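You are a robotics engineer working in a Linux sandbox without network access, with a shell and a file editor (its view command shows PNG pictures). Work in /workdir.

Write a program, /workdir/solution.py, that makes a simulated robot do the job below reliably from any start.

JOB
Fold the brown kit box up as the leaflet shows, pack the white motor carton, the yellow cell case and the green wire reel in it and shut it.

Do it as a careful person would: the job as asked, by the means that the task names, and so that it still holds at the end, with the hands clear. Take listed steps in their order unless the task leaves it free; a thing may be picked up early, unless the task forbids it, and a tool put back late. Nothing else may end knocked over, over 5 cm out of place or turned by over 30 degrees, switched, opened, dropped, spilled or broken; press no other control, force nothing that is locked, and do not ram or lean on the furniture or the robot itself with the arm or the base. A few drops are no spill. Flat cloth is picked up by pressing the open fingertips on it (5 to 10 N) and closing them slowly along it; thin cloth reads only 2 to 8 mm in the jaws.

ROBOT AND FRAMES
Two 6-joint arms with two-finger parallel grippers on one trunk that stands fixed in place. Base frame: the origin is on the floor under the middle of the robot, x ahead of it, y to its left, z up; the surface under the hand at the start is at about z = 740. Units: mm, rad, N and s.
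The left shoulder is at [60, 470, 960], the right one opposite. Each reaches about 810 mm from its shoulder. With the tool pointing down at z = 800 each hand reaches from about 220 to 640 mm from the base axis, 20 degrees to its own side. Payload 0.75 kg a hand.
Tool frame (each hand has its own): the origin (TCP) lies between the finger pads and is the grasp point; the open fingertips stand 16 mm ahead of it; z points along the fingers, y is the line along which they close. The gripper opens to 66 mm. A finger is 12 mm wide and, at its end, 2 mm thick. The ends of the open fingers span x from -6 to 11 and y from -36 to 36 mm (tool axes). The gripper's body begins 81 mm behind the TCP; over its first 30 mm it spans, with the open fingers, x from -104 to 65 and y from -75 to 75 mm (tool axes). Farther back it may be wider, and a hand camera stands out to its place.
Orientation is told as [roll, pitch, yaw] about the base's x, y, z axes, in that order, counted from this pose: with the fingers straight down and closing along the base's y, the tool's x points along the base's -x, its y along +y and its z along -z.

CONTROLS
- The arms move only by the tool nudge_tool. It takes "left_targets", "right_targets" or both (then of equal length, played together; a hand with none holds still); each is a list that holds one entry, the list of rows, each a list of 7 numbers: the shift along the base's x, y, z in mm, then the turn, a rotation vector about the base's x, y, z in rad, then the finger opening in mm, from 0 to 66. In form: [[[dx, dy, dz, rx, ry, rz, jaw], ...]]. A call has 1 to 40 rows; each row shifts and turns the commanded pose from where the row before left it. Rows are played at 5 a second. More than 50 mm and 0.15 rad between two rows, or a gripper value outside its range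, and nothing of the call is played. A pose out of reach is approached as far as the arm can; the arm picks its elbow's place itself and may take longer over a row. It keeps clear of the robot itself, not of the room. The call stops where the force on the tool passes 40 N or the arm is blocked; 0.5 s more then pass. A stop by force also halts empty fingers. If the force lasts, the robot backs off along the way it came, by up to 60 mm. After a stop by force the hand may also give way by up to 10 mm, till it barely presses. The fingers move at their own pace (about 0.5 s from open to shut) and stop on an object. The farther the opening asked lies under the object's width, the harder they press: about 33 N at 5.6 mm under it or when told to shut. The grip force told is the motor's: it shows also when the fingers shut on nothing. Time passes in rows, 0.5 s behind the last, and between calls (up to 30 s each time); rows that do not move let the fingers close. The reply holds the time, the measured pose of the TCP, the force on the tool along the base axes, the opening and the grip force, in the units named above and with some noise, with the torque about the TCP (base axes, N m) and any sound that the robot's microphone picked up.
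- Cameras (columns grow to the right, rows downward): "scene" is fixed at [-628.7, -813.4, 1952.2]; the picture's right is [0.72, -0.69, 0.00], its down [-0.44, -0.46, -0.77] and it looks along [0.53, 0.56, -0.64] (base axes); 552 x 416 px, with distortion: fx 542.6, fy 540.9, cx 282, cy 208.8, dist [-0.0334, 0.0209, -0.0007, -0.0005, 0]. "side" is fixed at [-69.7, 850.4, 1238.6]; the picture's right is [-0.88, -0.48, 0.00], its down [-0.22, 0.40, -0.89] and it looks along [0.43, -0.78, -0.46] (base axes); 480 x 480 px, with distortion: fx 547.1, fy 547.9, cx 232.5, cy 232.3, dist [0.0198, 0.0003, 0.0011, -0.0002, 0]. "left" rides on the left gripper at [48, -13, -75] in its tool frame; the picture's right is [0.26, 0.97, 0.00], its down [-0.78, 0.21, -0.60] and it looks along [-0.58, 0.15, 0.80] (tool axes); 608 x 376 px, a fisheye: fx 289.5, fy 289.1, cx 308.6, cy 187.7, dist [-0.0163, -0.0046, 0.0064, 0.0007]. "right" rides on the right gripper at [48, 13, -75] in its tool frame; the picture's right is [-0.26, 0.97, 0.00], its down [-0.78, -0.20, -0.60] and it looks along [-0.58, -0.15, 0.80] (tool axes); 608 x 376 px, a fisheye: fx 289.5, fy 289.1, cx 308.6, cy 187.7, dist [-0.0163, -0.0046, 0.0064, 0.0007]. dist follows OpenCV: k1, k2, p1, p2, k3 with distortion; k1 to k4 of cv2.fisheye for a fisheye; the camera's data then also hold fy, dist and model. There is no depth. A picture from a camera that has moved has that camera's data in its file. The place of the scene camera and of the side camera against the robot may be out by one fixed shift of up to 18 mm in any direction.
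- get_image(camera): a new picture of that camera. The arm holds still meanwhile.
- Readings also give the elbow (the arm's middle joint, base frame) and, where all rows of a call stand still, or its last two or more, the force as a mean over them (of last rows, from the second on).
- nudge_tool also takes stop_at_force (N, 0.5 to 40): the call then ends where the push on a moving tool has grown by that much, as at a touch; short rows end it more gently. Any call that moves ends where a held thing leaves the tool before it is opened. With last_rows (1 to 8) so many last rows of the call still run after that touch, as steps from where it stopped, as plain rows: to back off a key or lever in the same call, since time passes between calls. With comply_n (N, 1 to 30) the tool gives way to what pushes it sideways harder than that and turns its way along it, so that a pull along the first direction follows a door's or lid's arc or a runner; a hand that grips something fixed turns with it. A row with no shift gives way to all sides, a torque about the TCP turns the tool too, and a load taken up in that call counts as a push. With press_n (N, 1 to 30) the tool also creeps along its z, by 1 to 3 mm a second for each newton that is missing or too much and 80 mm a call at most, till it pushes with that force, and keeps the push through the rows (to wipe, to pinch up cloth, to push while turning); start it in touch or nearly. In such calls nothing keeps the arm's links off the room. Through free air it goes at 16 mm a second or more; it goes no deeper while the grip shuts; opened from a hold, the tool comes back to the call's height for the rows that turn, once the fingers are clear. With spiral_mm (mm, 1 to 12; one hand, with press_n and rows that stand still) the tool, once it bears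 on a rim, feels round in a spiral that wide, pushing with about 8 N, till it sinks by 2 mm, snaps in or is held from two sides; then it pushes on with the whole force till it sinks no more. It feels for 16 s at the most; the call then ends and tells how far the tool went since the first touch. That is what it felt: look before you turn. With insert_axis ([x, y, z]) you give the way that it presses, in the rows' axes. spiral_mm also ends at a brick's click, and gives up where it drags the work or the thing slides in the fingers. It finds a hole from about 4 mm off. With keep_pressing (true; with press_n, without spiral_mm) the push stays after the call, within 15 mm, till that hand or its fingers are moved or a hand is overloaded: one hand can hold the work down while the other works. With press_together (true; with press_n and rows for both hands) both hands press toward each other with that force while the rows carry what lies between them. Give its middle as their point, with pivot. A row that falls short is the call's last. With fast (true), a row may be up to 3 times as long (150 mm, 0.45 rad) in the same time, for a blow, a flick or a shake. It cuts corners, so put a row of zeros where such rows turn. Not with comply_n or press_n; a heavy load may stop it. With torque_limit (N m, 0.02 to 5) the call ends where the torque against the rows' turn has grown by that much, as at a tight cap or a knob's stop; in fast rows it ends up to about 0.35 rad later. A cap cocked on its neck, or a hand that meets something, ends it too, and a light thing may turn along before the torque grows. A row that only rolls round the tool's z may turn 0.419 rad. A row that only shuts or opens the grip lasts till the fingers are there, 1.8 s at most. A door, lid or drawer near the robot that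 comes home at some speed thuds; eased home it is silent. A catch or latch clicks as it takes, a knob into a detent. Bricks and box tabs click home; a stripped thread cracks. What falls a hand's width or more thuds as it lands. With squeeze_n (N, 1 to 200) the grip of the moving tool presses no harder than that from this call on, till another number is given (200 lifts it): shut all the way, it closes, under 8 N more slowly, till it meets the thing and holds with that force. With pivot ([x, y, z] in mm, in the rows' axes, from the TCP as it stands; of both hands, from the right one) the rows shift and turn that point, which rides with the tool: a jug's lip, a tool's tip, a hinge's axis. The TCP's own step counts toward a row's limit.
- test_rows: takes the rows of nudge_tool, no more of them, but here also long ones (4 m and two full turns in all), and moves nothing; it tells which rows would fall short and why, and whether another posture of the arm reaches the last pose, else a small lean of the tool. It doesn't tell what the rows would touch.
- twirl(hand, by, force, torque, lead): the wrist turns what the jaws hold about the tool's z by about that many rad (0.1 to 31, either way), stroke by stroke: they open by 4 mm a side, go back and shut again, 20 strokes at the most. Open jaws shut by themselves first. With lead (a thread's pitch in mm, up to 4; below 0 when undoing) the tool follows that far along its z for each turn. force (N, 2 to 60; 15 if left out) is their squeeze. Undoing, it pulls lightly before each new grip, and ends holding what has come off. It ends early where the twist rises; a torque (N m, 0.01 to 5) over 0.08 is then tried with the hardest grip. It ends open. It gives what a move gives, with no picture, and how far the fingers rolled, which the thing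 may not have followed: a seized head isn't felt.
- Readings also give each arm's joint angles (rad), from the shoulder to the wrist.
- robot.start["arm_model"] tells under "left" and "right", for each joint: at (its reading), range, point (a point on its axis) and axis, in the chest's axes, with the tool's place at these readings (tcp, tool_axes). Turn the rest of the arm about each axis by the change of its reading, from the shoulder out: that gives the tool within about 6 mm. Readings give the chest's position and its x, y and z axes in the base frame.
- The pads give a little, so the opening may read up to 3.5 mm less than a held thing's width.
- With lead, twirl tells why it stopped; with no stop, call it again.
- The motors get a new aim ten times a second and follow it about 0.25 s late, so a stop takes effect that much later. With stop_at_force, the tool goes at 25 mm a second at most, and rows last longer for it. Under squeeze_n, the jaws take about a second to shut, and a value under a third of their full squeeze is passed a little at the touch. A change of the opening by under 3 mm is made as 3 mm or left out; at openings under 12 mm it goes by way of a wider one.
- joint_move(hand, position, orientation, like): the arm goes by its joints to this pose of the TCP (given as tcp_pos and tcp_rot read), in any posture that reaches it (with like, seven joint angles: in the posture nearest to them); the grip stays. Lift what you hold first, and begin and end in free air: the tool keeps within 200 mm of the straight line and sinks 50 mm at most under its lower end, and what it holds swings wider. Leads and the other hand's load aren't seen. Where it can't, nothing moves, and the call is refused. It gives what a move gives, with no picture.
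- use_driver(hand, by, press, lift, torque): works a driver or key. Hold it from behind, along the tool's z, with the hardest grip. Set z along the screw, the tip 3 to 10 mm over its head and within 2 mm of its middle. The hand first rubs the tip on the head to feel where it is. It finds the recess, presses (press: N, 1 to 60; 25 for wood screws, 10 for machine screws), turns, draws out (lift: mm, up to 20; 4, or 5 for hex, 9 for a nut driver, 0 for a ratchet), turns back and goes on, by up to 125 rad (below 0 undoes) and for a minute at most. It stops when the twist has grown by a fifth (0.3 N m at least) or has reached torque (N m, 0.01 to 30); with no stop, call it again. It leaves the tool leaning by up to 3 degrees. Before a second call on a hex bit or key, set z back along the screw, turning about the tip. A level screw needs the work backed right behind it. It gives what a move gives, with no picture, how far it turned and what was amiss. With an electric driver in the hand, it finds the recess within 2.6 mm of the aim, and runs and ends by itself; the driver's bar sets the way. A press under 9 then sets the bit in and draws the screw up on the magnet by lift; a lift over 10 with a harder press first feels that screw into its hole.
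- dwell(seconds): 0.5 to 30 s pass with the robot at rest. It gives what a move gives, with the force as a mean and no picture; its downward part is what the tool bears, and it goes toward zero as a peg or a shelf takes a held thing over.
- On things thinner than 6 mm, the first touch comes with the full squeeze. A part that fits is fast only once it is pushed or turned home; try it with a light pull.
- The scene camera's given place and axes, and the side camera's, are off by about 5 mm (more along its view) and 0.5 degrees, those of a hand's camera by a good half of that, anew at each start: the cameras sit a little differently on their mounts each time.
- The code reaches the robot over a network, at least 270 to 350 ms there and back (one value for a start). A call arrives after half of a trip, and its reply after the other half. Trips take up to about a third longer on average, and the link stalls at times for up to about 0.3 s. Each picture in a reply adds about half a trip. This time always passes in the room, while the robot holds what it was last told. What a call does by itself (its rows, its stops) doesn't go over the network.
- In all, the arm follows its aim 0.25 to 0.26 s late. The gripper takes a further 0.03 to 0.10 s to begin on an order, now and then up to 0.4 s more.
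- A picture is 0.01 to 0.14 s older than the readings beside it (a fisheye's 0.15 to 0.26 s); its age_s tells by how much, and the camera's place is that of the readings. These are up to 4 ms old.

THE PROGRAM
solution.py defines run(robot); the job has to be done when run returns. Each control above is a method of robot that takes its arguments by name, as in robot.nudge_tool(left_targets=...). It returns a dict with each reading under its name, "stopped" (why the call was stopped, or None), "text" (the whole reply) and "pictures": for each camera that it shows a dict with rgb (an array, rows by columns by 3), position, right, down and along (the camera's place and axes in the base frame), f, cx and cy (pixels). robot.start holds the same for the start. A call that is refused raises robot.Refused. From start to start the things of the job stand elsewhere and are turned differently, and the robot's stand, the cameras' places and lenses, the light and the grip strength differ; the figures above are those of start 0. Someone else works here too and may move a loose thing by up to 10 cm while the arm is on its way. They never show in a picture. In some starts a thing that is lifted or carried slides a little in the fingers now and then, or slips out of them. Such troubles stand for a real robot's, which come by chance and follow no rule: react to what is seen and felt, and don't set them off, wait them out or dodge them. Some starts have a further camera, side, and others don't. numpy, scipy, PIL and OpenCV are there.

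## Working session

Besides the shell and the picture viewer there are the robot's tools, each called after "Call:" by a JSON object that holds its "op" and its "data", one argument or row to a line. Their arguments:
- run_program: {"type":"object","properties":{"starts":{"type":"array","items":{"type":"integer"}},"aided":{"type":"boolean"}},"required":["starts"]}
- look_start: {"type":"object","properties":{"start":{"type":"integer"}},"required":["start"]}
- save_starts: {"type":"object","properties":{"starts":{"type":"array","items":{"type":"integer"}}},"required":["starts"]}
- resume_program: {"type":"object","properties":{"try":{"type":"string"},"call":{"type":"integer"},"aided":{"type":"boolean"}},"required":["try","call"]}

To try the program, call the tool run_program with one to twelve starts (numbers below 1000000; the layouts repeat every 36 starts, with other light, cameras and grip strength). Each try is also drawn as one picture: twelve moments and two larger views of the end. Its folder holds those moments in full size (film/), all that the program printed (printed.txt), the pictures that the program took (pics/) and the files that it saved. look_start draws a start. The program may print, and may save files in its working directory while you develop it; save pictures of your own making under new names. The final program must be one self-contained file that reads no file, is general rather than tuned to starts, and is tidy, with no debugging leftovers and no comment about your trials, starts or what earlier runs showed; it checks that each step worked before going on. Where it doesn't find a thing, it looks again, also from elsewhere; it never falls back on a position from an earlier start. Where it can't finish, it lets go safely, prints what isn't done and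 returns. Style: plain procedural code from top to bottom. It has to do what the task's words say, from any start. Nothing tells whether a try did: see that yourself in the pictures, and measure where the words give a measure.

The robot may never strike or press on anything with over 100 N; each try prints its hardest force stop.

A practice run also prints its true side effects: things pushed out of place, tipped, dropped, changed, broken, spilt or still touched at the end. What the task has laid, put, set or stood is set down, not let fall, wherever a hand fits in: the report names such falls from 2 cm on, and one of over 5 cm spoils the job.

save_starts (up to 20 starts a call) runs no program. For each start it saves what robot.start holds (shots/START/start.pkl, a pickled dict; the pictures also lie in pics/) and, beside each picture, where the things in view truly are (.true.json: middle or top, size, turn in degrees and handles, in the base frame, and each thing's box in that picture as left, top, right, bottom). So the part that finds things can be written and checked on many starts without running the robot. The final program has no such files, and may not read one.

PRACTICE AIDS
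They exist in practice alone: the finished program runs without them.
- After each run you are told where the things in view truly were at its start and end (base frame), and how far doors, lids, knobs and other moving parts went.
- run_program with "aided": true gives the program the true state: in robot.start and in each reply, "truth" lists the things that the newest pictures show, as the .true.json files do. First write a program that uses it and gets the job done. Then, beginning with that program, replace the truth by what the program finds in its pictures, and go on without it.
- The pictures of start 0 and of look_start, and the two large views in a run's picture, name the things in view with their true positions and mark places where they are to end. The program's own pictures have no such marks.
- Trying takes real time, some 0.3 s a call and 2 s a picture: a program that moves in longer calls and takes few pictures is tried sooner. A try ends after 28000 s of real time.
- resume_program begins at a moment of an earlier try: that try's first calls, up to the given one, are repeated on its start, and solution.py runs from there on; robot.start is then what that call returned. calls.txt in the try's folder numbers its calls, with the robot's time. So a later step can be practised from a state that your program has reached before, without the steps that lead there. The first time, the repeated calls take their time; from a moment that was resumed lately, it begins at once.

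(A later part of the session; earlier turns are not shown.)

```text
truly, at the end (base frame, mm): brown kit box middle [461.0, -16.0, 741.0], turned 91.0 degrees; white motor carton middle [475.0, 17.0, 758.0], turned 1.0 degrees; brown kit box inside top [459.0, -16.0, 743.0], turned 91.0 degrees; yellow cell case middle [478.0, -48.0, 754.0], turned 1.0 degrees; green wire reel middle [406.0, -13.0, 757.0], turned 78.0 degrees; brown kit box left lid wing middle [460.0, -98.0, 769.0], turned to 88.0 degrees (shut 90.0, open 0.0); brown kit box left side middle [462.0, -102.0, 766.0], turned to 90.6 degrees (shut 90.0, open 0.0); brown kit box right lid wing middle [457.0, 67.0, 769.0], turned to 88.1 degrees (shut 90.0, open 0.0); brown kit box right side middle [459.0, 70.0, 766.0], turned to 91.3 degrees (shut 90.0, open 0.0); brown kit box left back ear middle [373.0, -76.0, 766.0], turned to 89.6 degrees (shut 90.0, open 0.0); brown kit box right back ear middle [372.0, 41.0, 765.0], turned to 89.6 degrees (shut 90.0, open 0.0); brown kit box lid middle [456.0, -16.0, 788.0], turned to 91.7 degrees (shut 90.0, open 0.0); brown kit box left front ear middle [550.0, -71.0, 766.0], turned to 89.6 degrees (shut 90.0, open 0.0); brown kit box right front ear middle [548.0, 42.0, 765.0], turned to 89.6 degrees (shut 90.0, open 0.0); brown kit box back wall middle [369.0, -17.0, 766.0], turned to 89.9 degrees (shut 90.0, open 0.0); brown kit box wall top middle [549.0, -14.0, 791.0], turned to 88.2 degrees (shut 90.0, open 0.0)
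truly, parts that move: brown kit box right lid wing turns from 90 (shut) to 0 (open) degrees: 0 at the start, 0 to 128.6 on the way, 88.1 at the end; brown kit box right back ear turns from 90 (shut) to 0 (open) degrees: 0 at the start, -74.3 to 155.3 on the way, 89.6 at the end; brown kit box left side turns from 90 (shut) to 0 (open) degrees: 0 at the start, 0 to 159.9 on the way, 90.6 at the end; brown kit box lid turns from 90 (shut) to 0 (open) degrees: -0 at the start, -1.1 to 91.8 on the way, 91.7 at the end; brown kit box back wall turns from 90 (shut) to 0 (open) degrees: -0 at the start, -2.2 to 90.5 on the way, 89.9 at the end; brown kit box left back ear turns from 90 (shut) to 0 (open) degrees: 0 at the start, -75.1 to 154.7 on the way, 89.6 at the end; brown kit box left front ear turns from 90 (shut) to 0 (open) degrees: -0 at the start, -75.1 to 154.8 on the way, 89.6 at the end; brown kit box right side turns from 90 (shut) to 0 (open) degrees: -0 at the start, -0 to 159.7 on the way, 91.3 at the end
folding the side+ panel: stopped in row 17 (right hand): the force on the tool passed its limit at 40 N (the readings are from after the stop); the commanded pose is now the measured one
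The box is folded, packed and shut.

start 103: the program ran to its end; ended at 1315 s after 682 calls; force stops 0; side effects: none; picture: runs/150_start103/film.png
truly, at the start (base frame, mm): brown kit box middle [478.0, 182.0, 741.0], turned 170.0 degrees; white motor carton middle [304.0, 385.0, 755.0], turned 124.0 degrees; brown kit box inside top [478.0, 180.0, 743.0], turned 170.0 degrees; yellow cell case middle [337.0, -300.0, 751.0], turned -7.0 degrees; green wire reel middle [394.0, 448.0, 754.0], turned -178.0 degrees; brown kit box right lid wing middle [337.0, -26.0, 741.0], turned to 0.0 degrees (shut 90.0, open 0.0); brown kit box right back ear middle [348.0, 88.0, 741.0], turned to 0.0 degrees (shut 90.0, open 0.0); brown kit box lid middle [437.0, -42.0, 741.0], turned to 0.0 degrees (shut 90.0, open 0.0); brown kit box back wall middle [457.0, 68.0, 741.0], turned to -0.0 degrees (shut 90.0, open 0.0); brown kit box right side middle [369.0, 202.0, 741.0], turned to 0.0 degrees (shut 90.0, open 0.0); brown kit box lid flap middle [417.0, -146.0, 741.0], turned to 0.0 degrees (shut 90.0, open 0.0); brown kit box right front ear middle [390.0, 318.0, 741.0], turned to -0.0 degrees (shut 90.0, open 0.0); brown kit box left lid wing middle [536.0, -63.0, 741.0], turned to 0.0 degrees (shut 90.0, open 0.0); brown kit box inner wall middle [509.0, 351.0, 741.0], turned to 0.0 degrees (shut 90.0, open 0.0); brown kit box wall top middle [504.0, 324.0, 741.0], turned to -0.0 degrees (shut 90.0, open 0.0); brown kit box front wall middle [499.0, 296.0, 741.0], turned to -0.0 degrees (shut 90.0, open 0.0)
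truly, at the end (base frame, mm): brown kit box middle [457.0, 16.0, 741.0], turned 92.0 degrees; white motor carton middle [473.0, 49.0, 758.0], turned 2.0 degrees; brown kit box inside top [455.0, 15.0, 743.0], turned 92.0 degrees; yellow cell case middle [474.0, -16.0, 754.0], turned -178.0 degrees; green wire reel middle [404.0, 14.0, 757.0], turned -177.0 degrees; brown kit box right side middle [454.0, 102.0, 766.0], turned to 90.5 degrees (shut 90.0, open 0.0); brown kit box right lid wing middle [452.0, 98.0, 768.0], turned to 88.0 degrees (shut 90.0, open 0.0); brown kit box left lid wing middle [458.0, -67.0, 768.0], turned to 88.1 degrees (shut 90.0, open 0.0); brown kit box left side middle [460.0, -70.0, 766.0], turned to 91.3 degrees (shut 90.0, open 0.0); brown kit box right back ear middle [367.0, 71.0, 766.0], turned to 89.7 degrees (shut 90.0, open 0.0); brown kit box left back ear middle [371.0, -46.0, 765.0], turned to 89.6 degrees (shut 90.0, open 0.0); brown kit box right front ear middle [543.0, 76.0, 766.0], turned to 89.6 degrees (shut 90.0, open 0.0); brown kit box lid middle [452.0, 15.0, 788.0], turned to 91.8 degrees (shut 90.0, open 0.0); brown kit box left front ear middle [547.0, -38.0, 765.0], turned to 89.6 degrees (shut 90.0, open 0.0); brown kit box back wall middle [366.0, 12.0, 766.0], turned to 90.1 degrees (shut 90.0, open 0.0); brown kit box wall top middle [546.0, 19.0, 791.0], turned to 88.2 degrees (shut 90.0, open 0.0)
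truly, parts that move: brown kit box right lid wing turns from 90 (shut) to 0 (open) degrees: 0 at the start, 0 to 129.4 on the way, 88 at the end; brown kit box right back ear turns from 90 (shut) to 0 (open) degrees: 0 at the start, -73.7 to 154.3 on the way, 89.7 at the end; brown kit box lid turns from 90 (shut) to 0 (open) degrees: 0 at the start, -1.2 to 91.9 on the way, 91.8 at the end; brown kit box back wall turns from 90 (shut) to 0 (open) degrees: -0 at the start, -2.3 to 90.5 on the way, 90.1 at the end; brown kit box right side turns from 90 (shut) to 0 (open) degrees: 0 at the start, 0 to 159.5 on the way, 90.5 at the end; brown kit box lid flap turns from 90 (shut) to 0 (open) degrees: 0 at the start, 0 to 166.6 on the way, 97.1 at the end; brown kit box right front ear turns from 90 (shut) to 0 (open) degrees: -0 at the start, -73.7 to 154 on the way, 89.6 at the end; brown kit box left lid wing turns from 90 (shut) to 0 (open) degrees: 0 at the start, 0 to 128.8 on the way, 88.1 at the end
moving the cell case aside: the cell case is not in the fingers
The box is folded, packed and shut.
```

Call:
{"op": "run_program", "data": {
  "starts": [104,105,106,107,108,109,110,111,112,113,114,115]
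}}

```text
start 104: the program ran to its end; ended at 1189 s after 629 calls; force stops 0; side effects: none; picture: runs/151_start104/film.png
truly, at the start (base frame, mm): brown kit box middle [326.0, 74.0, 741.0], turned -168.0 degrees; white motor carton middle [499.0, 311.0, 755.0], turned -75.0 degrees; brown kit box inside top [326.0, 72.0, 743.0], turned -168.0 degrees; yellow cell case middle [384.0, -451.0, 751.0], turned 110.0 degrees; green wire reel middle [309.0, 411.0, 754.0], turned 113.0 degrees; brown kit box left front ear middle [411.0, 211.0, 741.0], turned to -0.0 degrees (shut 90.0, open 0.0); brown kit box right back ear middle [240.0, -62.0, 741.0], turned to 0.0 degrees (shut 90.0, open 0.0); brown kit box back wall middle [349.0, -40.0, 741.0], turned to -0.0 degrees (shut 90.0, open 0.0); brown kit box inner wall middle [291.0, 242.0, 741.0], turned to 0.0 degrees (shut 90.0, open 0.0); brown kit box right lid wing middle [273.0, -172.0, 741.0], turned to 0.0 degrees (shut 90.0, open 0.0); brown kit box wall top middle [297.0, 215.0, 741.0], turned to -0.0 degrees (shut 90.0, open 0.0); brown kit box lid middle [371.0, -149.0, 741.0], turned to 0.0 degrees (shut 90.0, open 0.0); brown kit box front wall middle [302.0, 188.0, 741.0], turned to -0.0 degrees (shut 90.0, open 0.0); brown kit box right side middle [217.0, 51.0, 741.0], turned to 0.0 degrees (shut 90.0, open 0.0); brown kit box left side middle [435.0, 96.0, 741.0], turned to 0.0 degrees (shut 90.0, open 0.0); brown kit box left back ear middle [458.0, -18.0, 741.0], turned to 0.0 degrees (shut 90.0, open 0.0)
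truly, at the end (base frame, mm): brown kit box middle [462.0, 16.0, 741.0], turned 91.0 degrees; white motor carton middle [481.0, 49.0, 758.0], turned -179.0 degrees; brown kit box inside top [460.0, 16.0, 743.0], turned 91.0 degrees; yellow cell case middle [481.0, -15.0, 754.0], turned -179.0 degrees; green wire reel middle [409.0, 17.0, 757.0], turned 129.0 degrees; brown kit box right lid wing middle [458.0, 99.0, 769.0], turned to 87.9 degrees (shut 90.0, open 0.0); brown kit box right side middle [461.0, 103.0, 766.0], turned to 90.4 degrees (shut 90.0, open 0.0); brown kit box left lid wing middle [461.0, -66.0, 769.0], turned to 88.1 degrees (shut 90.0, open 0.0); brown kit box left side middle [463.0, -69.0, 766.0], turned to 91.3 degrees (shut 90.0, open 0.0); brown kit box right back ear middle [373.0, 74.0, 766.0], turned to 89.6 degrees (shut 90.0, open 0.0); brown kit box left back ear middle [374.0, -43.0, 765.0], turned to 89.6 degrees (shut 90.0, open 0.0); brown kit box right front ear middle [549.0, 75.0, 766.0], turned to 89.6 degrees (shut 90.0, open 0.0); brown kit box lid middle [457.0, 16.0, 788.0], turned to 91.7 degrees (shut 90.0, open 0.0); brown kit box left front ear middle [551.0, -39.0, 765.0], turned to 89.6 degrees (shut 90.0, open 0.0); box leaflet middle [676.0, 100.0, 873.0], turned -89.0 degrees; brown kit box back wall middle [370.0, 15.0, 766.0], turned to 90.0 degrees (shut 90.0, open 0.0)
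truly, parts that move: brown kit box left front ear turns from 90 (shut) to 0 (open) degrees: -0 at the start, -74.7 to 155.8 on the way, 89.6 at the end; brown kit box right back ear turns from 90 (shut) to 0 (open) degrees: 0 at the start, -71.8 to 154.5 on the way, 89.6 at the end; brown kit box back wall turns from 90 (shut) to 0 (open) degrees: -0 at the start, -2.4 to 90.5 on the way, 90 at the end; brown kit box inner wall turns from 90 (shut) to 0 (open) degrees: 0 at the start, 0 to 140.5 on the way, 89.1 at the end; brown kit box right lid wing turns from 90 (shut) to 0 (open) degrees: 0 at the start, 0 to 129.4 on the way, 87.9 at the end; brown kit box wall top turns from 90 (shut) to 0 (open) degrees: -0 at the start, -0.1 to 95 on the way, 90.1 at the end; brown kit box lid turns from 90 (shut) to 0 (open) degrees: 0 at the start, -1.2 to 91.8 on the way, 91.7 at the end; brown kit box front wall turns from 90 (shut) to 0 (open) degrees: -0 at the start, -7 to 90.7 on the way, 89.4 at the end
The box is folded, packed and shut.

start 105: the program ran to its end; ended at 1343 s after 689 calls; force stops 0; side effects: none; picture: runs/151_start105/film.png
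truly, at the start (base frame, mm): brown kit box middle [442.0, 103.0, 741.0], turned 144.0 degrees; white motor carton middle [517.0, 388.0, 755.0], turned -101.0 degrees; brown kit box inside top [441.0, 102.0, 743.0], turned 144.0 degrees; yellow cell case middle [461.0, -284.0, 751.0], turned 27.0 degrees; green wire reel middle [378.0, 453.0, 754.0], turned 160.0 degrees; brown kit box back wall middle [374.0, 9.0, 741.0], turned to -0.0 degrees (shut 90.0, open 0.0); brown kit box lid middle [309.0, -80.0, 741.0], turned to 0.0 degrees (shut 90.0, open 0.0); brown kit box right back ear middle [285.0, 75.0, 741.0], turned to 0.0 degrees (shut 90.0, open 0.0); brown kit box left back ear middle [464.0, -56.0, 741.0], turned to 0.0 degrees (shut 90.0, open 0.0); brown kit box right lid wing middle [225.0, -24.0, 741.0], turned to 0.0 degrees (shut 90.0, open 0.0); brown kit box left lid wing middle [388.0, -143.0, 741.0], turned to 0.0 degrees (shut 90.0, open 0.0); brown kit box right side middle [352.0, 169.0, 741.0], turned to 0.0 degrees (shut 90.0, open 0.0); brown kit box left side middle [532.0, 38.0, 741.0], turned to 0.0 degrees (shut 90.0, open 0.0); brown kit box lid flap middle [246.0, -166.0, 741.0], turned to 0.0 degrees (shut 90.0, open 0.0); brown kit box right front ear middle [422.0, 264.0, 741.0], turned to -0.0 degrees (shut 90.0, open 0.0); brown kit box front wall middle [511.0, 197.0, 741.0], turned to -0.0 degrees (shut 90.0, open 0.0)
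truly, at the end (base frame, mm): brown kit box middle [461.0, 12.0, 741.0], turned 90.0 degrees; white motor carton middle [482.0, 43.0, 758.0], turned -179.0 degrees; brown kit box inside top [460.0, 12.0, 743.0], turned 90.0 degrees; yellow cell case middle [481.0, -21.0, 754.0], turned 0.0 degrees; green wire reel middle [411.0, 11.0, 757.0], turned 161.0 degrees; brown kit box right lid wing middle [458.0, 94.0, 769.0], turned to 88.0 degrees (shut 90.0, open 0.0); brown kit box right side middle [461.0, 98.0, 766.0], turned to 90.9 degrees (shut 90.0, open 0.0); brown kit box left lid wing middle [459.0, -71.0, 769.0], turned to 88.1 degrees (shut 90.0, open 0.0); brown kit box left side middle [462.0, -74.0, 766.0], turned to 91.3 degrees (shut 90.0, open 0.0); brown kit box right back ear middle [373.0, 70.0, 766.0], turned to 89.6 degrees (shut 90.0, open 0.0); brown kit box left back ear middle [373.0, -47.0, 765.0], turned to 89.7 degrees (shut 90.0, open 0.0); brown kit box lid middle [456.0, 12.0, 788.0], turned to 91.8 degrees (shut 90.0, open 0.0); brown kit box right front ear middle [549.0, 69.0, 766.0], turned to 89.6 degrees (shut 90.0, open 0.0); brown kit box left front ear middle [550.0, -45.0, 765.0], turned to 89.6 degrees (shut 90.0, open 0.0); brown kit box back wall middle [370.0, 11.0, 766.0], turned to 89.9 degrees (shut 90.0, open 0.0); brown kit box wall top middle [550.0, 12.0, 791.0], turned to 87.2 degrees (shut 90.0, open 0.0)
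truly, parts that move: brown kit box back wall turns from 90 (shut) to 0 (open) degrees: -0 at the start, -2.2 to 90.5 on the way, 89.9 at the end; brown kit box lid turns from 90 (shut) to 0 (open) degrees: 0 at the start, -1.2 to 91.9 on the way, 91.8 at the end; brown kit box right back ear turns from 90 (shut) to 0 (open) degrees: 0 at the start, -74.5 to 154.4 on the way, 89.6 at the end; brown kit box left back ear turns from 90 (shut) to 0 (open) degrees: 0 at the start, -75 to 156.6 on the way, 89.7 at the end; brown kit box right lid wing turns from 90 (shut) to 0 (open) degrees: 0 at the start, 0 to 129.4 on the way, 88 at the end; brown kit box left lid wing turns from 90 (shut) to 0 (open) degrees: 0 at the start, 0 to 128.8 on the way, 88.1 at the end; brown kit box right side turns from 90 (shut) to 0 (open) degrees: 0 at the start, 0 to 159.7 on the way, 90.9 at the end; brown kit box left side turns from 90 (shut) to 0 (open) degrees: 0 at the start, 0 to 159.9 on the way, 91.3 at the end
packing the motor carton: the motor carton is not in the fingers
The box is folded, packed and shut.

start 106: the program ran to its end; ended at 1268 s after 653 calls; force stops 0; side effects: none; picture: runs/151_start106/film.png
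truly, at the start (base frame, mm): brown kit box middle [378.0, 143.0, 741.0], turned 150.0 degrees; white motor carton middle [511.0, 390.0, 755.0], turned -3.0 degrees; brown kit box inside top [377.0, 142.0, 743.0], turned 150.0 degrees; yellow cell case middle [418.0, -418.0, 751.0], turned -4.0 degrees; green wire reel middle [368.0, 364.0, 754.0], turned 170.0 degrees; brown kit box inner wall middle [463.0, 293.0, 741.0], turned to -0.0 degrees (shut 90.0, open 0.0); brown kit box wall top middle [449.0, 269.0, 741.0], turned to -0.0 degrees (shut 90.0, open 0.0); brown kit box front wall middle [435.0, 245.0, 741.0], turned to -0.0 degrees (shut 90.0, open 0.0); brown kit box right front ear middle [340.0, 301.0, 741.0], turned to -0.0 degrees (shut 90.0, open 0.0); brown kit box left front ear middle [533.0, 191.0, 741.0], turned to -0.0 degrees (shut 90.0, open 0.0); brown kit box lid middle [265.0, -54.0, 741.0], turned to -0.0 degrees (shut 90.0, open 0.0); brown kit box left lid wing middle [352.0, -107.0, 741.0], turned to 0.0 degrees (shut 90.0, open 0.0); brown kit box back wall middle [320.0, 42.0, 741.0], turned to -0.0 degrees (shut 90.0, open 0.0); brown kit box right lid wing middle [176.0, -7.0, 741.0], turned to 0.0 degrees (shut 90.0, open 0.0); brown kit box lid flap middle [213.0, -146.0, 741.0], turned to 0.0 degrees (shut 90.0, open 0.0); brown kit box right side middle [281.0, 199.0, 741.0], turned to 0.0 degrees (shut 90.0, open 0.0)
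truly, at the end (base frame, mm): brown kit box middle [465.0, 15.0, 741.0], turned 91.0 degrees; white motor carton middle [481.0, 49.0, 758.0], turned -179.0 degrees; brown kit box inside top [463.0, 15.0, 743.0], turned 91.0 degrees; yellow cell case middle [486.0, -17.0, 754.0], turned -180.0 degrees; green wire reel middle [413.0, 15.0, 757.0], turned -174.0 degrees; brown kit box right side middle [463.0, 101.0, 766.0], turned to 90.5 degrees (shut 90.0, open 0.0); brown kit box right lid wing middle [461.0, 98.0, 768.0], turned to 87.9 degrees (shut 90.0, open 0.0); brown kit box left side middle [466.0, -71.0, 766.0], turned to 91.3 degrees (shut 90.0, open 0.0); brown kit box left lid wing middle [463.0, -68.0, 768.0], turned to 88.1 degrees (shut 90.0, open 0.0); brown kit box right back ear middle [375.0, 73.0, 766.0], turned to 89.6 degrees (shut 90.0, open 0.0); brown kit box left back ear middle [377.0, -45.0, 765.0], turned to 89.6 degrees (shut 90.0, open 0.0); brown kit box right front ear middle [552.0, 73.0, 766.0], turned to 89.6 degrees (shut 90.0, open 0.0); brown kit box lid middle [460.0, 15.0, 787.0], turned to 92.0 degrees (shut 90.0, open 0.0); brown kit box left front ear middle [554.0, -40.0, 765.0], turned to 89.6 degrees (shut 90.0, open 0.0); brown kit box back wall middle [373.0, 14.0, 766.0], turned to 90.0 degrees (shut 90.0, open 0.0); brown kit box wall top middle [553.0, 16.0, 791.0], turned to 89.4 degrees (shut 90.0, open 0.0)
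truly, parts that move: brown kit box inner wall turns from 90 (shut) to 0 (open) degrees: -0 at the start, -0 to 140.4 on the way, 89.8 at the end; brown kit box wall top turns from 90 (shut) to 0 (open) degrees: -0 at the start, -0.1 to 93.8 on the way, 89.4 at the end; brown kit box front wall turns from 90 (shut) to 0 (open) degrees: -0 at the start, -4.7 to 90.7 on the way, 89.4 at the end; brown kit box right front ear turns from 90 (shut) to 0 (open) degrees: -0 at the start, -71.1 to 154 on the way, 89.6 at the end; brown kit box left front ear turns from 90 (shut) to 0 (open) degrees: -0 at the start, -71.8 to 155 on the way, 89.6 at the end; brown kit box lid turns from 90 (shut) to 0 (open) degrees: -0 at the start, -1.1 to 92 on the way, 92 at the end; brown kit box left lid wing turns from 90 (shut) to 0 (open) degrees: 0 at the start, 0 to 128.5 on the way, 88.1 at the end; brown kit box back wall turns from 90 (shut) to 0 (open) degrees: -0 at the start, -2.2 to 90.5 on the way, 90 at the end
folding the side- panel: the robot has eased off
The box is folded, packed and shut.

start 107: the program ran to its end; ended at 1251 s after 647 calls; force stops 0; side effects: none; picture: runs/151_start107/film.png
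truly, at the start (base frame, mm): brown kit box middle [448.0, -92.0, 741.0], turned 25.0 degrees; white motor carton middle [588.0, 508.0, 755.0], turned -163.0 degrees; brown kit box inside top [448.0, -90.0, 743.0], turned 25.0 degrees; yellow cell case middle [533.0, -349.0, 751.0], turned 58.0 degrees; green wire reel middle [360.0, 354.0, 754.0], turned 59.0 degrees; brown kit box right lid wing middle [442.0, 160.0, 741.0], turned to 0.0 degrees (shut 90.0, open 0.0); brown kit box lid flap middle [307.0, 210.0, 741.0], turned to 0.0 degrees (shut 90.0, open 0.0); brown kit box lid middle [352.0, 114.0, 741.0], turned to 0.0 degrees (shut 90.0, open 0.0); brown kit box left side middle [348.0, -139.0, 741.0], turned to 0.0 degrees (shut 90.0, open 0.0); brown kit box left back ear middle [299.0, -34.0, 741.0], turned to 0.0 degrees (shut 90.0, open 0.0); brown kit box back wall middle [399.0, 13.0, 741.0], turned to -0.0 degrees (shut 90.0, open 0.0); brown kit box right back ear middle [500.0, 60.0, 741.0], turned to 0.0 degrees (shut 90.0, open 0.0); brown kit box left lid wing middle [259.0, 74.0, 741.0], turned to 0.0 degrees (shut 90.0, open 0.0); brown kit box left front ear middle [398.0, -245.0, 741.0], turned to -0.0 degrees (shut 90.0, open 0.0); brown kit box front wall middle [498.0, -197.0, 741.0], turned to -0.0 degrees (shut 90.0, open 0.0); brown kit box right side middle [549.0, -45.0, 741.0], turned to 0.0 degrees (shut 90.0, open 0.0)
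truly, at the end (base frame, mm): brown kit box middle [468.0, -19.0, 741.0], turned 89.0 degrees; white motor carton middle [489.0, 12.0, 758.0], turned 179.0 degrees; brown kit box inside top [466.0, -19.0, 743.0], turned 89.0 degrees; yellow cell case middle [486.0, -54.0, 754.0], turned 178.0 degrees; green wire reel middle [415.0, -18.0, 757.0], turned 59.0 degrees; brown kit box left lid wing middle [464.0, -102.0, 769.0], turned to 87.9 degrees (shut 90.0, open 0.0); brown kit box left side middle [467.0, -105.0, 766.0], turned to 90.4 degrees (shut 90.0, open 0.0); brown kit box right lid wing middle [466.0, 64.0, 769.0], turned to 88.1 degrees (shut 90.0, open 0.0); brown kit box right side middle [468.0, 67.0, 766.0], turned to 91.2 degrees (shut 90.0, open 0.0); brown kit box left back ear middle [379.0, -77.0, 766.0], turned to 89.6 degrees (shut 90.0, open 0.0); brown kit box right back ear middle [380.0, 40.0, 765.0], turned to 89.6 degrees (shut 90.0, open 0.0); brown kit box left front ear middle [556.0, -77.0, 766.0], turned to 89.6 degrees (shut 90.0, open 0.0); brown kit box lid middle [462.0, -19.0, 788.0], turned to 91.9 degrees (shut 90.0, open 0.0); brown kit box right front ear middle [557.0, 37.0, 765.0], turned to 89.6 degrees (shut 90.0, open 0.0); brown kit box back wall middle [376.0, -18.0, 766.0], turned to 89.7 degrees (shut 90.0, open 0.0); brown kit box wall top middle [556.0, -20.0, 791.0], turned to 90.4 degrees (shut 90.0, open 0.0)
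truly, parts that move: brown kit box right lid wing turns from 90 (shut) to 0 (open) degrees: 0 at the start, 0 to 128.5 on the way, 88.1 at the end; brown kit box lid flap turns from 90 (shut) to 0 (open) degrees: 0 at the start, 0 to 164.8 on the way, 95.2 at the end; brown kit box lid turns from 90 (shut) to 0 (open) degrees: 0 at the start, -1.2 to 92 on the way, 91.9 at the end; brown kit box left side turns from 90 (shut) to 0 (open) degrees: 0 at the start, 0 to 159.2 on the way, 90.4 at the end; brown kit box left back ear turns from 90 (shut) to 0 (open) degrees: 0 at the start, -72.9 to 154 on the way, 89.6 at the end; brown kit box back wall turns from 90 (shut) to 0 (open) degrees: -0 at the start, -2.3 to 90.5 on the way, 89.7 at the end; brown kit box right back ear turns from 90 (shut) to 0 (open) degrees: 0 at the start, -72.8 to 155.9 on the way, 89.6 at the end; brown kit box left lid wing turns from 90 (shut) to 0 (open) degrees: 0 at the start, 0 to 129.3 on the way, 87.9 at the end
The box is folded, packed and shut.

start 108: the program ran to its end; ended at 1252 s after 638 calls; force stops 0; side effects: none; picture: runs/151_start108/film.png
truly, at the start (base frame, mm): brown kit box middle [279.0, 133.0, 741.0], turned 180.0 degrees; white motor carton middle [361.0, 479.0, 755.0], turned -155.0 degrees; brown kit box inside top [279.0, 131.0, 743.0], turned 180.0 degrees; yellow cell case middle [301.0, -300.0, 751.0], turned -146.0 degrees; green wire reel middle [394.0, 368.0, 754.0], turned -99.0 degrees; brown kit box back wall middle [279.0, 17.0, 741.0], turned to -0.0 degrees (shut 90.0, open 0.0); brown kit box left back ear middle [389.0, 17.0, 741.0], turned to 0.0 degrees (shut 90.0, open 0.0); brown kit box right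 back ear middle [168.0, 17.0, 741.0], turned to 0.0 degrees (shut 90.0, open 0.0); brown kit box lid middle [278.0, -94.0, 741.0], turned to 0.0 degrees (shut 90.0, open 0.0); brown kit box left lid wing middle [379.0, -98.0, 741.0], turned to 0.0 degrees (shut 90.0, open 0.0); brown kit box left side middle [390.0, 133.0, 741.0], turned to 0.0 degrees (shut 90.0, open 0.0); brown kit box right lid wing middle [177.0, -98.0, 741.0], turned to 0.0 degrees (shut 90.0, open 0.0); brown kit box right side middle [168.0, 133.0, 741.0], turned to 0.0 degrees (shut 90.0, open 0.0); brown kit box lid flap middle [278.0, -201.0, 741.0], turned to 0.0 degrees (shut 90.0, open 0.0); brown kit box front wall middle [279.0, 249.0, 741.0], turned to -0.0 degrees (shut 90.0, open 0.0); brown kit box left front ear middle [390.0, 250.0, 741.0], turned to -0.0 degrees (shut 90.0, open 0.0)
truly, at the end (base frame, mm): brown kit box middle [454.0, 6.0, 741.0], turned 89.0 degrees; white motor carton middle [472.0, 36.0, 758.0], turned 179.0 degrees; brown kit box inside top [453.0, 6.0, 743.0], turned 89.0 degrees; yellow cell case middle [466.0, -29.0, 754.0], turned -1.0 degrees; green wire reel middle [398.0, 2.0, 757.0], turned -68.0 degrees; brown kit box right side middle [456.0, 92.0, 766.0], turned to 90.5 degrees (shut 90.0, open 0.0); brown kit box right lid wing middle [453.0, 88.0, 768.0], turned to 87.9 degrees (shut 90.0, open 0.0); brown kit box left lid wing middle [451.0, -77.0, 768.0], turned to 88.1 degrees (shut 90.0, open 0.0); brown kit box left side middle [453.0, -80.0, 766.0], turned to 91.3 degrees (shut 90.0, open 0.0); brown kit box left back ear middle [365.0, -52.0, 765.0], turned to 89.7 degrees (shut 90.0, open 0.0); brown kit box lid middle [450.0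, 6.0, 788.0], turned to 91.8 degrees (shut 90.0, open 0.0); brown kit box left front ear middle [542.0, -52.0, 765.0], turned to 89.6 degrees (shut 90.0, open 0.0); brown kit box back wall middle [363.0, 7.0, 766.0], turned to 90.1 degrees (shut 90.0, open 0.0); brown kit box wall top middle [543.0, 4.0, 791.0], turned to 90.0 degrees (shut 90.0, open 0.0); brown kit box lid flap middle [534.0, 5.0, 765.0], turned to 93.5 degrees (shut 90.0, open 0.0); brown kit box inner wall middle [539.0, 4.0, 766.0], turned to 89.1 degrees (shut 90.0, open 0.0)
truly, parts that move: brown kit box back wall turns from 90 (shut) to 0 (open) degrees: -0 at the start, -2.2 to 90.5 on the way, 90.1 at the end; brown kit box left back ear turns from 90 (shut) to 0 (open) degrees: 0 at the start, -75 to 154.9 on the way, 89.7 at the end; brown kit box right back ear turns from 90 (shut) to 0 (open) degrees: 0 at the start, -75.7 to 154.6 on the way, 90 at the end; brown kit box lid turns from 90 (shut) to 0 (open) degrees: 0 at the start, -1.1 to 91.8 on the way, 91.8 at the end; brown kit box left lid wing turns from 90 (shut) to 0 (open) degrees: 0 at the start, -0.7 to 128.1 on the way, 88.1 at the end; brown kit box left side turns from 90 (shut) to 0 (open) degrees: 0 at the start, 0 to 159.9 on the way, 91.3 at the end; brown kit box right lid wing turns from 90 (shut) to 0 (open) degrees: 0 at the start, 0 to 104.8 on the way, 87.9 at the end; brown kit box right side turns from 90 (shut) to 0 (open) degrees: 0 at the start, 0 to 160.1 on the way, 90.5 at the end
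packing the motor carton: the motor carton is not in the fingers
The box is folded, packed and shut.

start 109: the program ran to its end; ended at 1364 s after 692 calls; force stops 1, the hardest at 40 N; side effects: none; picture: runs/151_start109/film.png
truly, at the start (base frame, mm): brown kit box middle [446.0, 82.0, 741.0], turned 168.0 degrees; white motor carton middle [637.0, 466.0, 755.0], turned 142.0 degrees; brown kit box inside top [446.0, 80.0, 743.0], turned 168.0 degrees; yellow cell case middle [535.0, -374.0, 751.0], turned -113.0 degrees; green wire reel middle [513.0, 460.0, 754.0], turned 64.0 degrees; brown kit box right back ear middle [313.0, -8.0, 741.0], turned to 0.0 degrees (shut 90.0, open 0.0); brown kit box right front ear middle [362.0, 220.0, 741.0], turned to -0.0 degrees (shut 90.0, open 0.0); brown kit box inner wall middle [482.0, 249.0, 741.0], turned to 0.0 degrees (shut 90.0, open 0.0); brown kit box right lid wing middle [298.0, -122.0, 741.0], turned to 0.0 degrees (shut 90.0, open 0.0); brown kit box wall top middle [477.0, 223.0, 741.0], turned to -0.0 degrees (shut 90.0, open 0.0); brown kit box front wall middle [471.0, 195.0, 741.0], turned to -0.0 degrees (shut 90.0, open 0.0); brown kit box back wall middle [421.0, -32.0, 741.0], turned to -0.0 degrees (shut 90.0, open 0.0); brown kit box right side middle [337.0, 105.0, 741.0], turned to 0.0 degrees (shut 90.0, open 0.0); brown kit box lid middle [398.0, -140.0, 741.0], turned to 0.0 degrees (shut 90.0, open 0.0); brown kit box left front ear middle [579.0, 173.0, 741.0], turned to -0.0 degrees (shut 90.0, open 0.0); brown kit box lid flap middle [375.0, -244.0, 741.0], turned to 0.0 degrees (shut 90.0, open 0.0)
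truly, at the end (base frame, mm): brown kit box middle [461.0, 19.0, 741.0], turned 91.0 degrees; white motor carton middle [479.0, 51.0, 758.0], turned -178.0 degrees; brown kit box inside top [459.0, 18.0, 743.0], turned 91.0 degrees; yellow cell case middle [476.0, -13.0, 754.0], turned -179.0 degrees; green wire reel middle [407.0, 16.0, 757.0], turned 65.0 degrees; brown kit box right side middle [458.0, 105.0, 766.0], turned to 90.7 degrees (shut 90.0, open 0.0); brown kit box right lid wing middle [456.0, 101.0, 768.0], turned to 88.0 degrees (shut 90.0, open 0.0); brown kit box left lid wing middle [461.0, -64.0, 768.0], turned to 88.1 degrees (shut 90.0, open 0.0); brown kit box left side middle [463.0, -67.0, 766.0], turned to 91.2 degrees (shut 90.0, open 0.0); brown kit box right back ear middle [371.0, 75.0, 766.0], turned to 89.6 degrees (shut 90.0, open 0.0); brown kit box left back ear middle [374.0, -42.0, 765.0], turned to 89.6 degrees (shut 90.0, open 0.0); brown kit box right front ear middle [548.0, 78.0, 766.0], turned to 89.6 degrees (shut 90.0, open 0.0); brown kit box lid middle [456.0, 18.0, 788.0], turned to 91.8 degrees (shut 90.0, open 0.0); brown kit box left front ear middle [551.0, -36.0, 765.0], turned to 89.6 degrees (shut 90.0, open 0.0); brown kit box back wall middle [369.0, 16.0, 766.0], turned to 90.1 degrees (shut 90.0, open 0.0); brown kit box wall top middle [549.0, 21.0, 791.0], turned to 87.5 degrees (shut 90.0, open 0.0)
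truly, parts that move: brown kit box right back ear turns from 90 (shut) to 0 (open) degrees: 0 at the start, -75.3 to 154.4 on the way, 89.6 at the end; brown kit box right front ear turns from 90 (shut) to 0 (open) degrees: -0 at the start, -75.3 to 154.3 on the way, 89.6 at the end; brown kit box inner wall turns from 90 (shut) to 0 (open) degrees: 0 at the start, 0 to 140.5 on the way, 91.6 at the end; brown kit box right lid wing turns from 90 (shut) to 0 (open) degrees: 0 at the start, 0 to 128.4 on the way, 88 at the end; brown kit box wall top turns from 90 (shut) to 0 (open) degrees: -0 at the start, -0.3 to 91.3 on the way, 87.5 at the end; brown kit box front wall turns from 90 (shut) to 0 (open) degrees: -0 at the start, -4 to 90.7 on the way, 89.4 at the end; brown kit box back wall turns from 90 (shut) to 0 (open) degrees: -0 at the start, -2.3 to 90.5 on the way, 90.1 at the end; brown kit box right side turns from 90 (shut) to 0 (open) degrees: 0 at the start, 0 to 160 on the way, 90.7 at the end
folding the side- panel: stopped in row 26 (right hand): the force on the tool passed its limit at 40 N (the readings are from after the stop); the commanded pose is now the measured one
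The box is folded, packed and shut.

start 110: the program ran to its end; ended at 1187 s after 626 calls; force stops 0; side effects: none; picture: runs/151_start110/film.png
truly, at the start (base frame, mm): brown kit box middle [444.0, 108.0, 741.0], turned 154.0 degrees; white motor carton middle [338.0, 338.0, 755.0], turned -93.0 degrees; brown kit box inside top [443.0, 106.0, 743.0], turned 154.0 degrees; yellow cell case middle [401.0, -481.0, 751.0], turned -117.0 degrees; green wire reel middle [618.0, 366.0, 754.0], turned 153.0 degrees; brown kit box right lid wing middle [252.0, -55.0, 741.0], turned to 0.0 degrees (shut 90.0, open 0.0); brown kit box lid middle [344.0, -97.0, 741.0], turned to 0.0 degrees (shut 90.0, open 0.0); brown kit box right front ear middle [396.0, 262.0, 741.0], turned to -0.0 degrees (shut 90.0, open 0.0); brown kit box lid flap middle [297.0, -192.0, 741.0], turned to 0.0 degrees (shut 90.0, open 0.0); brown kit box right back ear middle [293.0, 52.0, 741.0], turned to 0.0 degrees (shut 90.0, open 0.0); brown kit box back wall middle [393.0, 3.0, 741.0], turned to -0.0 degrees (shut 90.0, open 0.0); brown kit box left lid wing middle [433.0, -144.0, 741.0], turned to 0.0 degrees (shut 90.0, open 0.0); brown kit box right side middle [344.0, 156.0, 741.0], turned to 0.0 degrees (shut 90.0, open 0.0); brown kit box front wall middle [495.0, 212.0, 741.0], turned to -0.0 degrees (shut 90.0, open 0.0); brown kit box wall top middle [507.0, 237.0, 741.0], turned to -0.0 degrees (shut 90.0, open 0.0); brown kit box inner wall middle [519.0, 262.0, 741.0], turned to 0.0 degrees (shut 90.0, open 0.0)
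truly, at the end (base frame, mm): brown kit box middle [469.0, 19.0, 741.0], turned 91.0 degrees; white motor carton middle [484.0, 51.0, 758.0], turned -179.0 degrees; brown kit box inside top [467.0, 19.0, 743.0], turned 91.0 degrees; yellow cell case middle [488.0, -14.0, 754.0], turned -179.0 degrees; green wire reel middle [414.0, 17.0, 757.0], turned 168.0 degrees; brown kit box right lid wing middle [465.0, 102.0, 769.0], turned to 88.0 degrees (shut 90.0, open 0.0); brown kit box right side middle [467.0, 105.0, 766.0], turned to 90.7 degrees (shut 90.0, open 0.0); brown kit box left lid wing middle [468.0, -64.0, 769.0], turned to 88.1 degrees (shut 90.0, open 0.0); brown kit box left side middle [470.0, -67.0, 766.0], turned to 91.2 degrees (shut 90.0, open 0.0); brown kit box right back ear middle [379.0, 76.0, 766.0], turned to 89.6 degrees (shut 90.0, open 0.0); brown kit box left back ear middle [381.0, -41.0, 765.0], turned to 89.6 degrees (shut 90.0, open 0.0); brown kit box lid middle [463.0, 19.0, 788.0], turned to 91.9 degrees (shut 90.0, open 0.0); brown kit box right front ear middle [556.0, 78.0, 766.0], turned to 89.6 degrees (shut 90.0, open 0.0); brown kit box left front ear middle [558.0, -36.0, 765.0], turned to 89.6 degrees (shut 90.0, open 0.0); brown kit box back wall middle [377.0, 17.0, 766.0], turned to 89.7 degrees (shut 90.0, open 0.0); brown kit box wall top middle [557.0, 21.0, 791.0], turned to 90.3 degrees (shut 90.0, open 0.0)
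truly, parts that move: brown kit box right lid wing turns from 90 (shut) to 0 (open) degrees: 0 at the start, 0 to 128.7 on the way, 88 at the end; brown kit box lid turns from 90 (shut) to 0 (open) degrees: 0 at the start, -1.2 to 92 on the way, 91.9 at the end; brown kit box right front ear turns from 90 (shut) to 0 (open) degrees: -0 at the start, -72.9 to 154.4 on the way, 89.6 at the end; brown kit box lid flap turns from 90 (shut) to 0 (open) degrees: 0 at the start, 0 to 165 on the way, 96.3 at the end; brown kit box right back ear turns from 90 (shut) to 0 (open) degrees: 0 at the start, -72.9 to 154 on the way, 89.6 at the end; brown kit box back wall turns from 90 (shut) to 0 (open) degrees: -0 at the start, -2.2 to 90.5 on the way, 89.7 at the end; brown kit box left lid wing turns from 90 (shut) to 0 (open) degrees: 0 at the start, 0 to 127.8 on the way, 88.1 at the end; brown kit box right side turns from 90 (shut) to 0 (open) degrees: 0 at the start, 0 to 159.2 on the way, 90.7 at the end
The box is folded, packed and shut.

start 111: the program ran to its end; ended at 1319 s after 694 calls; force stops 0; side effects: none; picture: runs/151_start111/film.png
truly, at the start (base frame, mm): brown kit box middle [480.0, 70.0, 741.0], turned 148.0 degrees; white motor carton middle [460.0, 416.0, 755.0], turned -14.0 degrees; brown kit box inside top [479.0, 69.0, 743.0], turned 148.0 degrees; yellow cell case middle [417.0, -436.0, 751.0], turned -123.0 degrees; green wire reel middle [447.0, 295.0, 754.0], turned 146.0 degrees; brown kit box lid middle [359.0, -123.0, 741.0], turned to -0.0 degrees (shut 90.0, open 0.0); brown kit box back wall middle [418.0, -28.0, 741.0], turned to -0.0 degrees (shut 90.0, open 0.0); brown kit box right lid wing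 middle [272.0, -72.0, 741.0], turned to 0.0 degrees (shut 90.0, open 0.0); brown kit box right back ear middle [324.0, 31.0, 741.0], turned to 0.0 degrees (shut 90.0, open 0.0); brown kit box left lid wing middle [443.0, -179.0, 741.0], turned to 0.0 degrees (shut 90.0, open 0.0); brown kit box lid flap middle [303.0, -213.0, 741.0], turned to 0.0 degrees (shut 90.0, open 0.0); brown kit box left back ear middle [513.0, -87.0, 741.0], turned to 0.0 degrees (shut 90.0, open 0.0); brown kit box right side middle [386.0, 129.0, 741.0], turned to 0.0 degrees (shut 90.0, open 0.0); brown kit box right front ear middle [448.0, 229.0, 741.0], turned to -0.0 degrees (shut 90.0, open 0.0); brown kit box left side middle [574.0, 11.0, 741.0], turned to 0.0 degrees (shut 90.0, open 0.0); brown kit box front wall middle [542.0, 169.0, 741.0], turned to -0.0 degrees (shut 90.0, open 0.0)
truly, at the end (base frame, mm): brown kit box middle [466.0, 17.0, 741.0], turned 90.0 degrees; white motor carton middle [487.0, 49.0, 758.0], turned -180.0 degrees; brown kit box inside top [465.0, 17.0, 743.0], turned 90.0 degrees; yellow cell case middle [490.0, -13.0, 754.0], turned 179.0 degrees; green wire reel middle [413.0, 15.0, 757.0], turned -169.0 degrees; brown kit box right side middle [466.0, 103.0, 766.0], turned to 90.7 degrees (shut 90.0, open 0.0); brown kit box right lid wing middle [464.0, 100.0, 768.0], turned to 88.0 degrees (shut 90.0, open 0.0); brown kit box left lid wing middle [465.0, -66.0, 768.0], turned to 88.1 degrees (shut 90.0, open 0.0); brown kit box left side middle [467.0, -69.0, 766.0], turned to 91.3 degrees (shut 90.0, open 0.0); brown kit box right back ear middle [378.0, 75.0, 766.0], turned to 89.7 degrees (shut 90.0, open 0.0); brown kit box left back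 ear middle [379.0, -42.0, 765.0], turned to 89.7 degrees (shut 90.0, open 0.0); brown kit box right front ear middle [554.0, 75.0, 766.0], turned to 89.6 degrees (shut 90.0, open 0.0); brown kit box lid middle [462.0, 17.0, 788.0], turned to 91.8 degrees (shut 90.0, open 0.0); brown kit box left front ear middle [555.0, -39.0, 765.0], turned to 89.6 degrees (shut 90.0, open 0.0); brown kit box back wall middle [375.0, 16.0, 766.0], turned to 90.1 degrees (shut 90.0, open 0.0); brown kit box wall top middle [555.0, 18.0, 790.0], turned to 90.6 degrees (shut 90.0, open 0.0)
truly, parts that move: brown kit box lid turns from 90 (shut) to 0 (open) degrees: -0 at the start, -1.1 to 91.8 on the way, 91.8 at the end; brown kit box back wall turns from 90 (shut) to 0 (open) degrees: -0 at the start, -2.3 to 90.5 on the way, 90.1 at the end; brown kit box right lid wing turns from 90 (shut) to 0 (open) degrees: 0 at the start, 0 to 128.5 on the way, 88 at the end; brown kit box right back ear turns from 90 (shut) to 0 (open) degrees: 0 at the start, -75 to 154.6 on the way, 89.7 at the end; brown kit box left lid wing turns from 90 (shut) to 0 (open) degrees: 0 at the start, 0 to 127.9 on the way, 88.1 at the end; brown kit box lid flap turns from 90 (shut) to 0 (open) degrees: 0 at the start, 0 to 165.7 on the way, 95 at the end; brown kit box left back ear turns from 90 (shut) to 0 (open) degrees: 0 at the start, -76.3 to 155.8 on the way, 89.7 at the end; brown kit box right side turns from 90 (shut) to 0 (open) degrees: 0 at the start, 0 to 159.9 on the way, 90.7 at the end
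pressing the tabs home: the robot has eased off
The box is folded, packed and shut.

start 112: the program ran to its end; ended at 1237 s after 635 calls; force stops 0; side effects: none; picture: runs/151_start112/film.png
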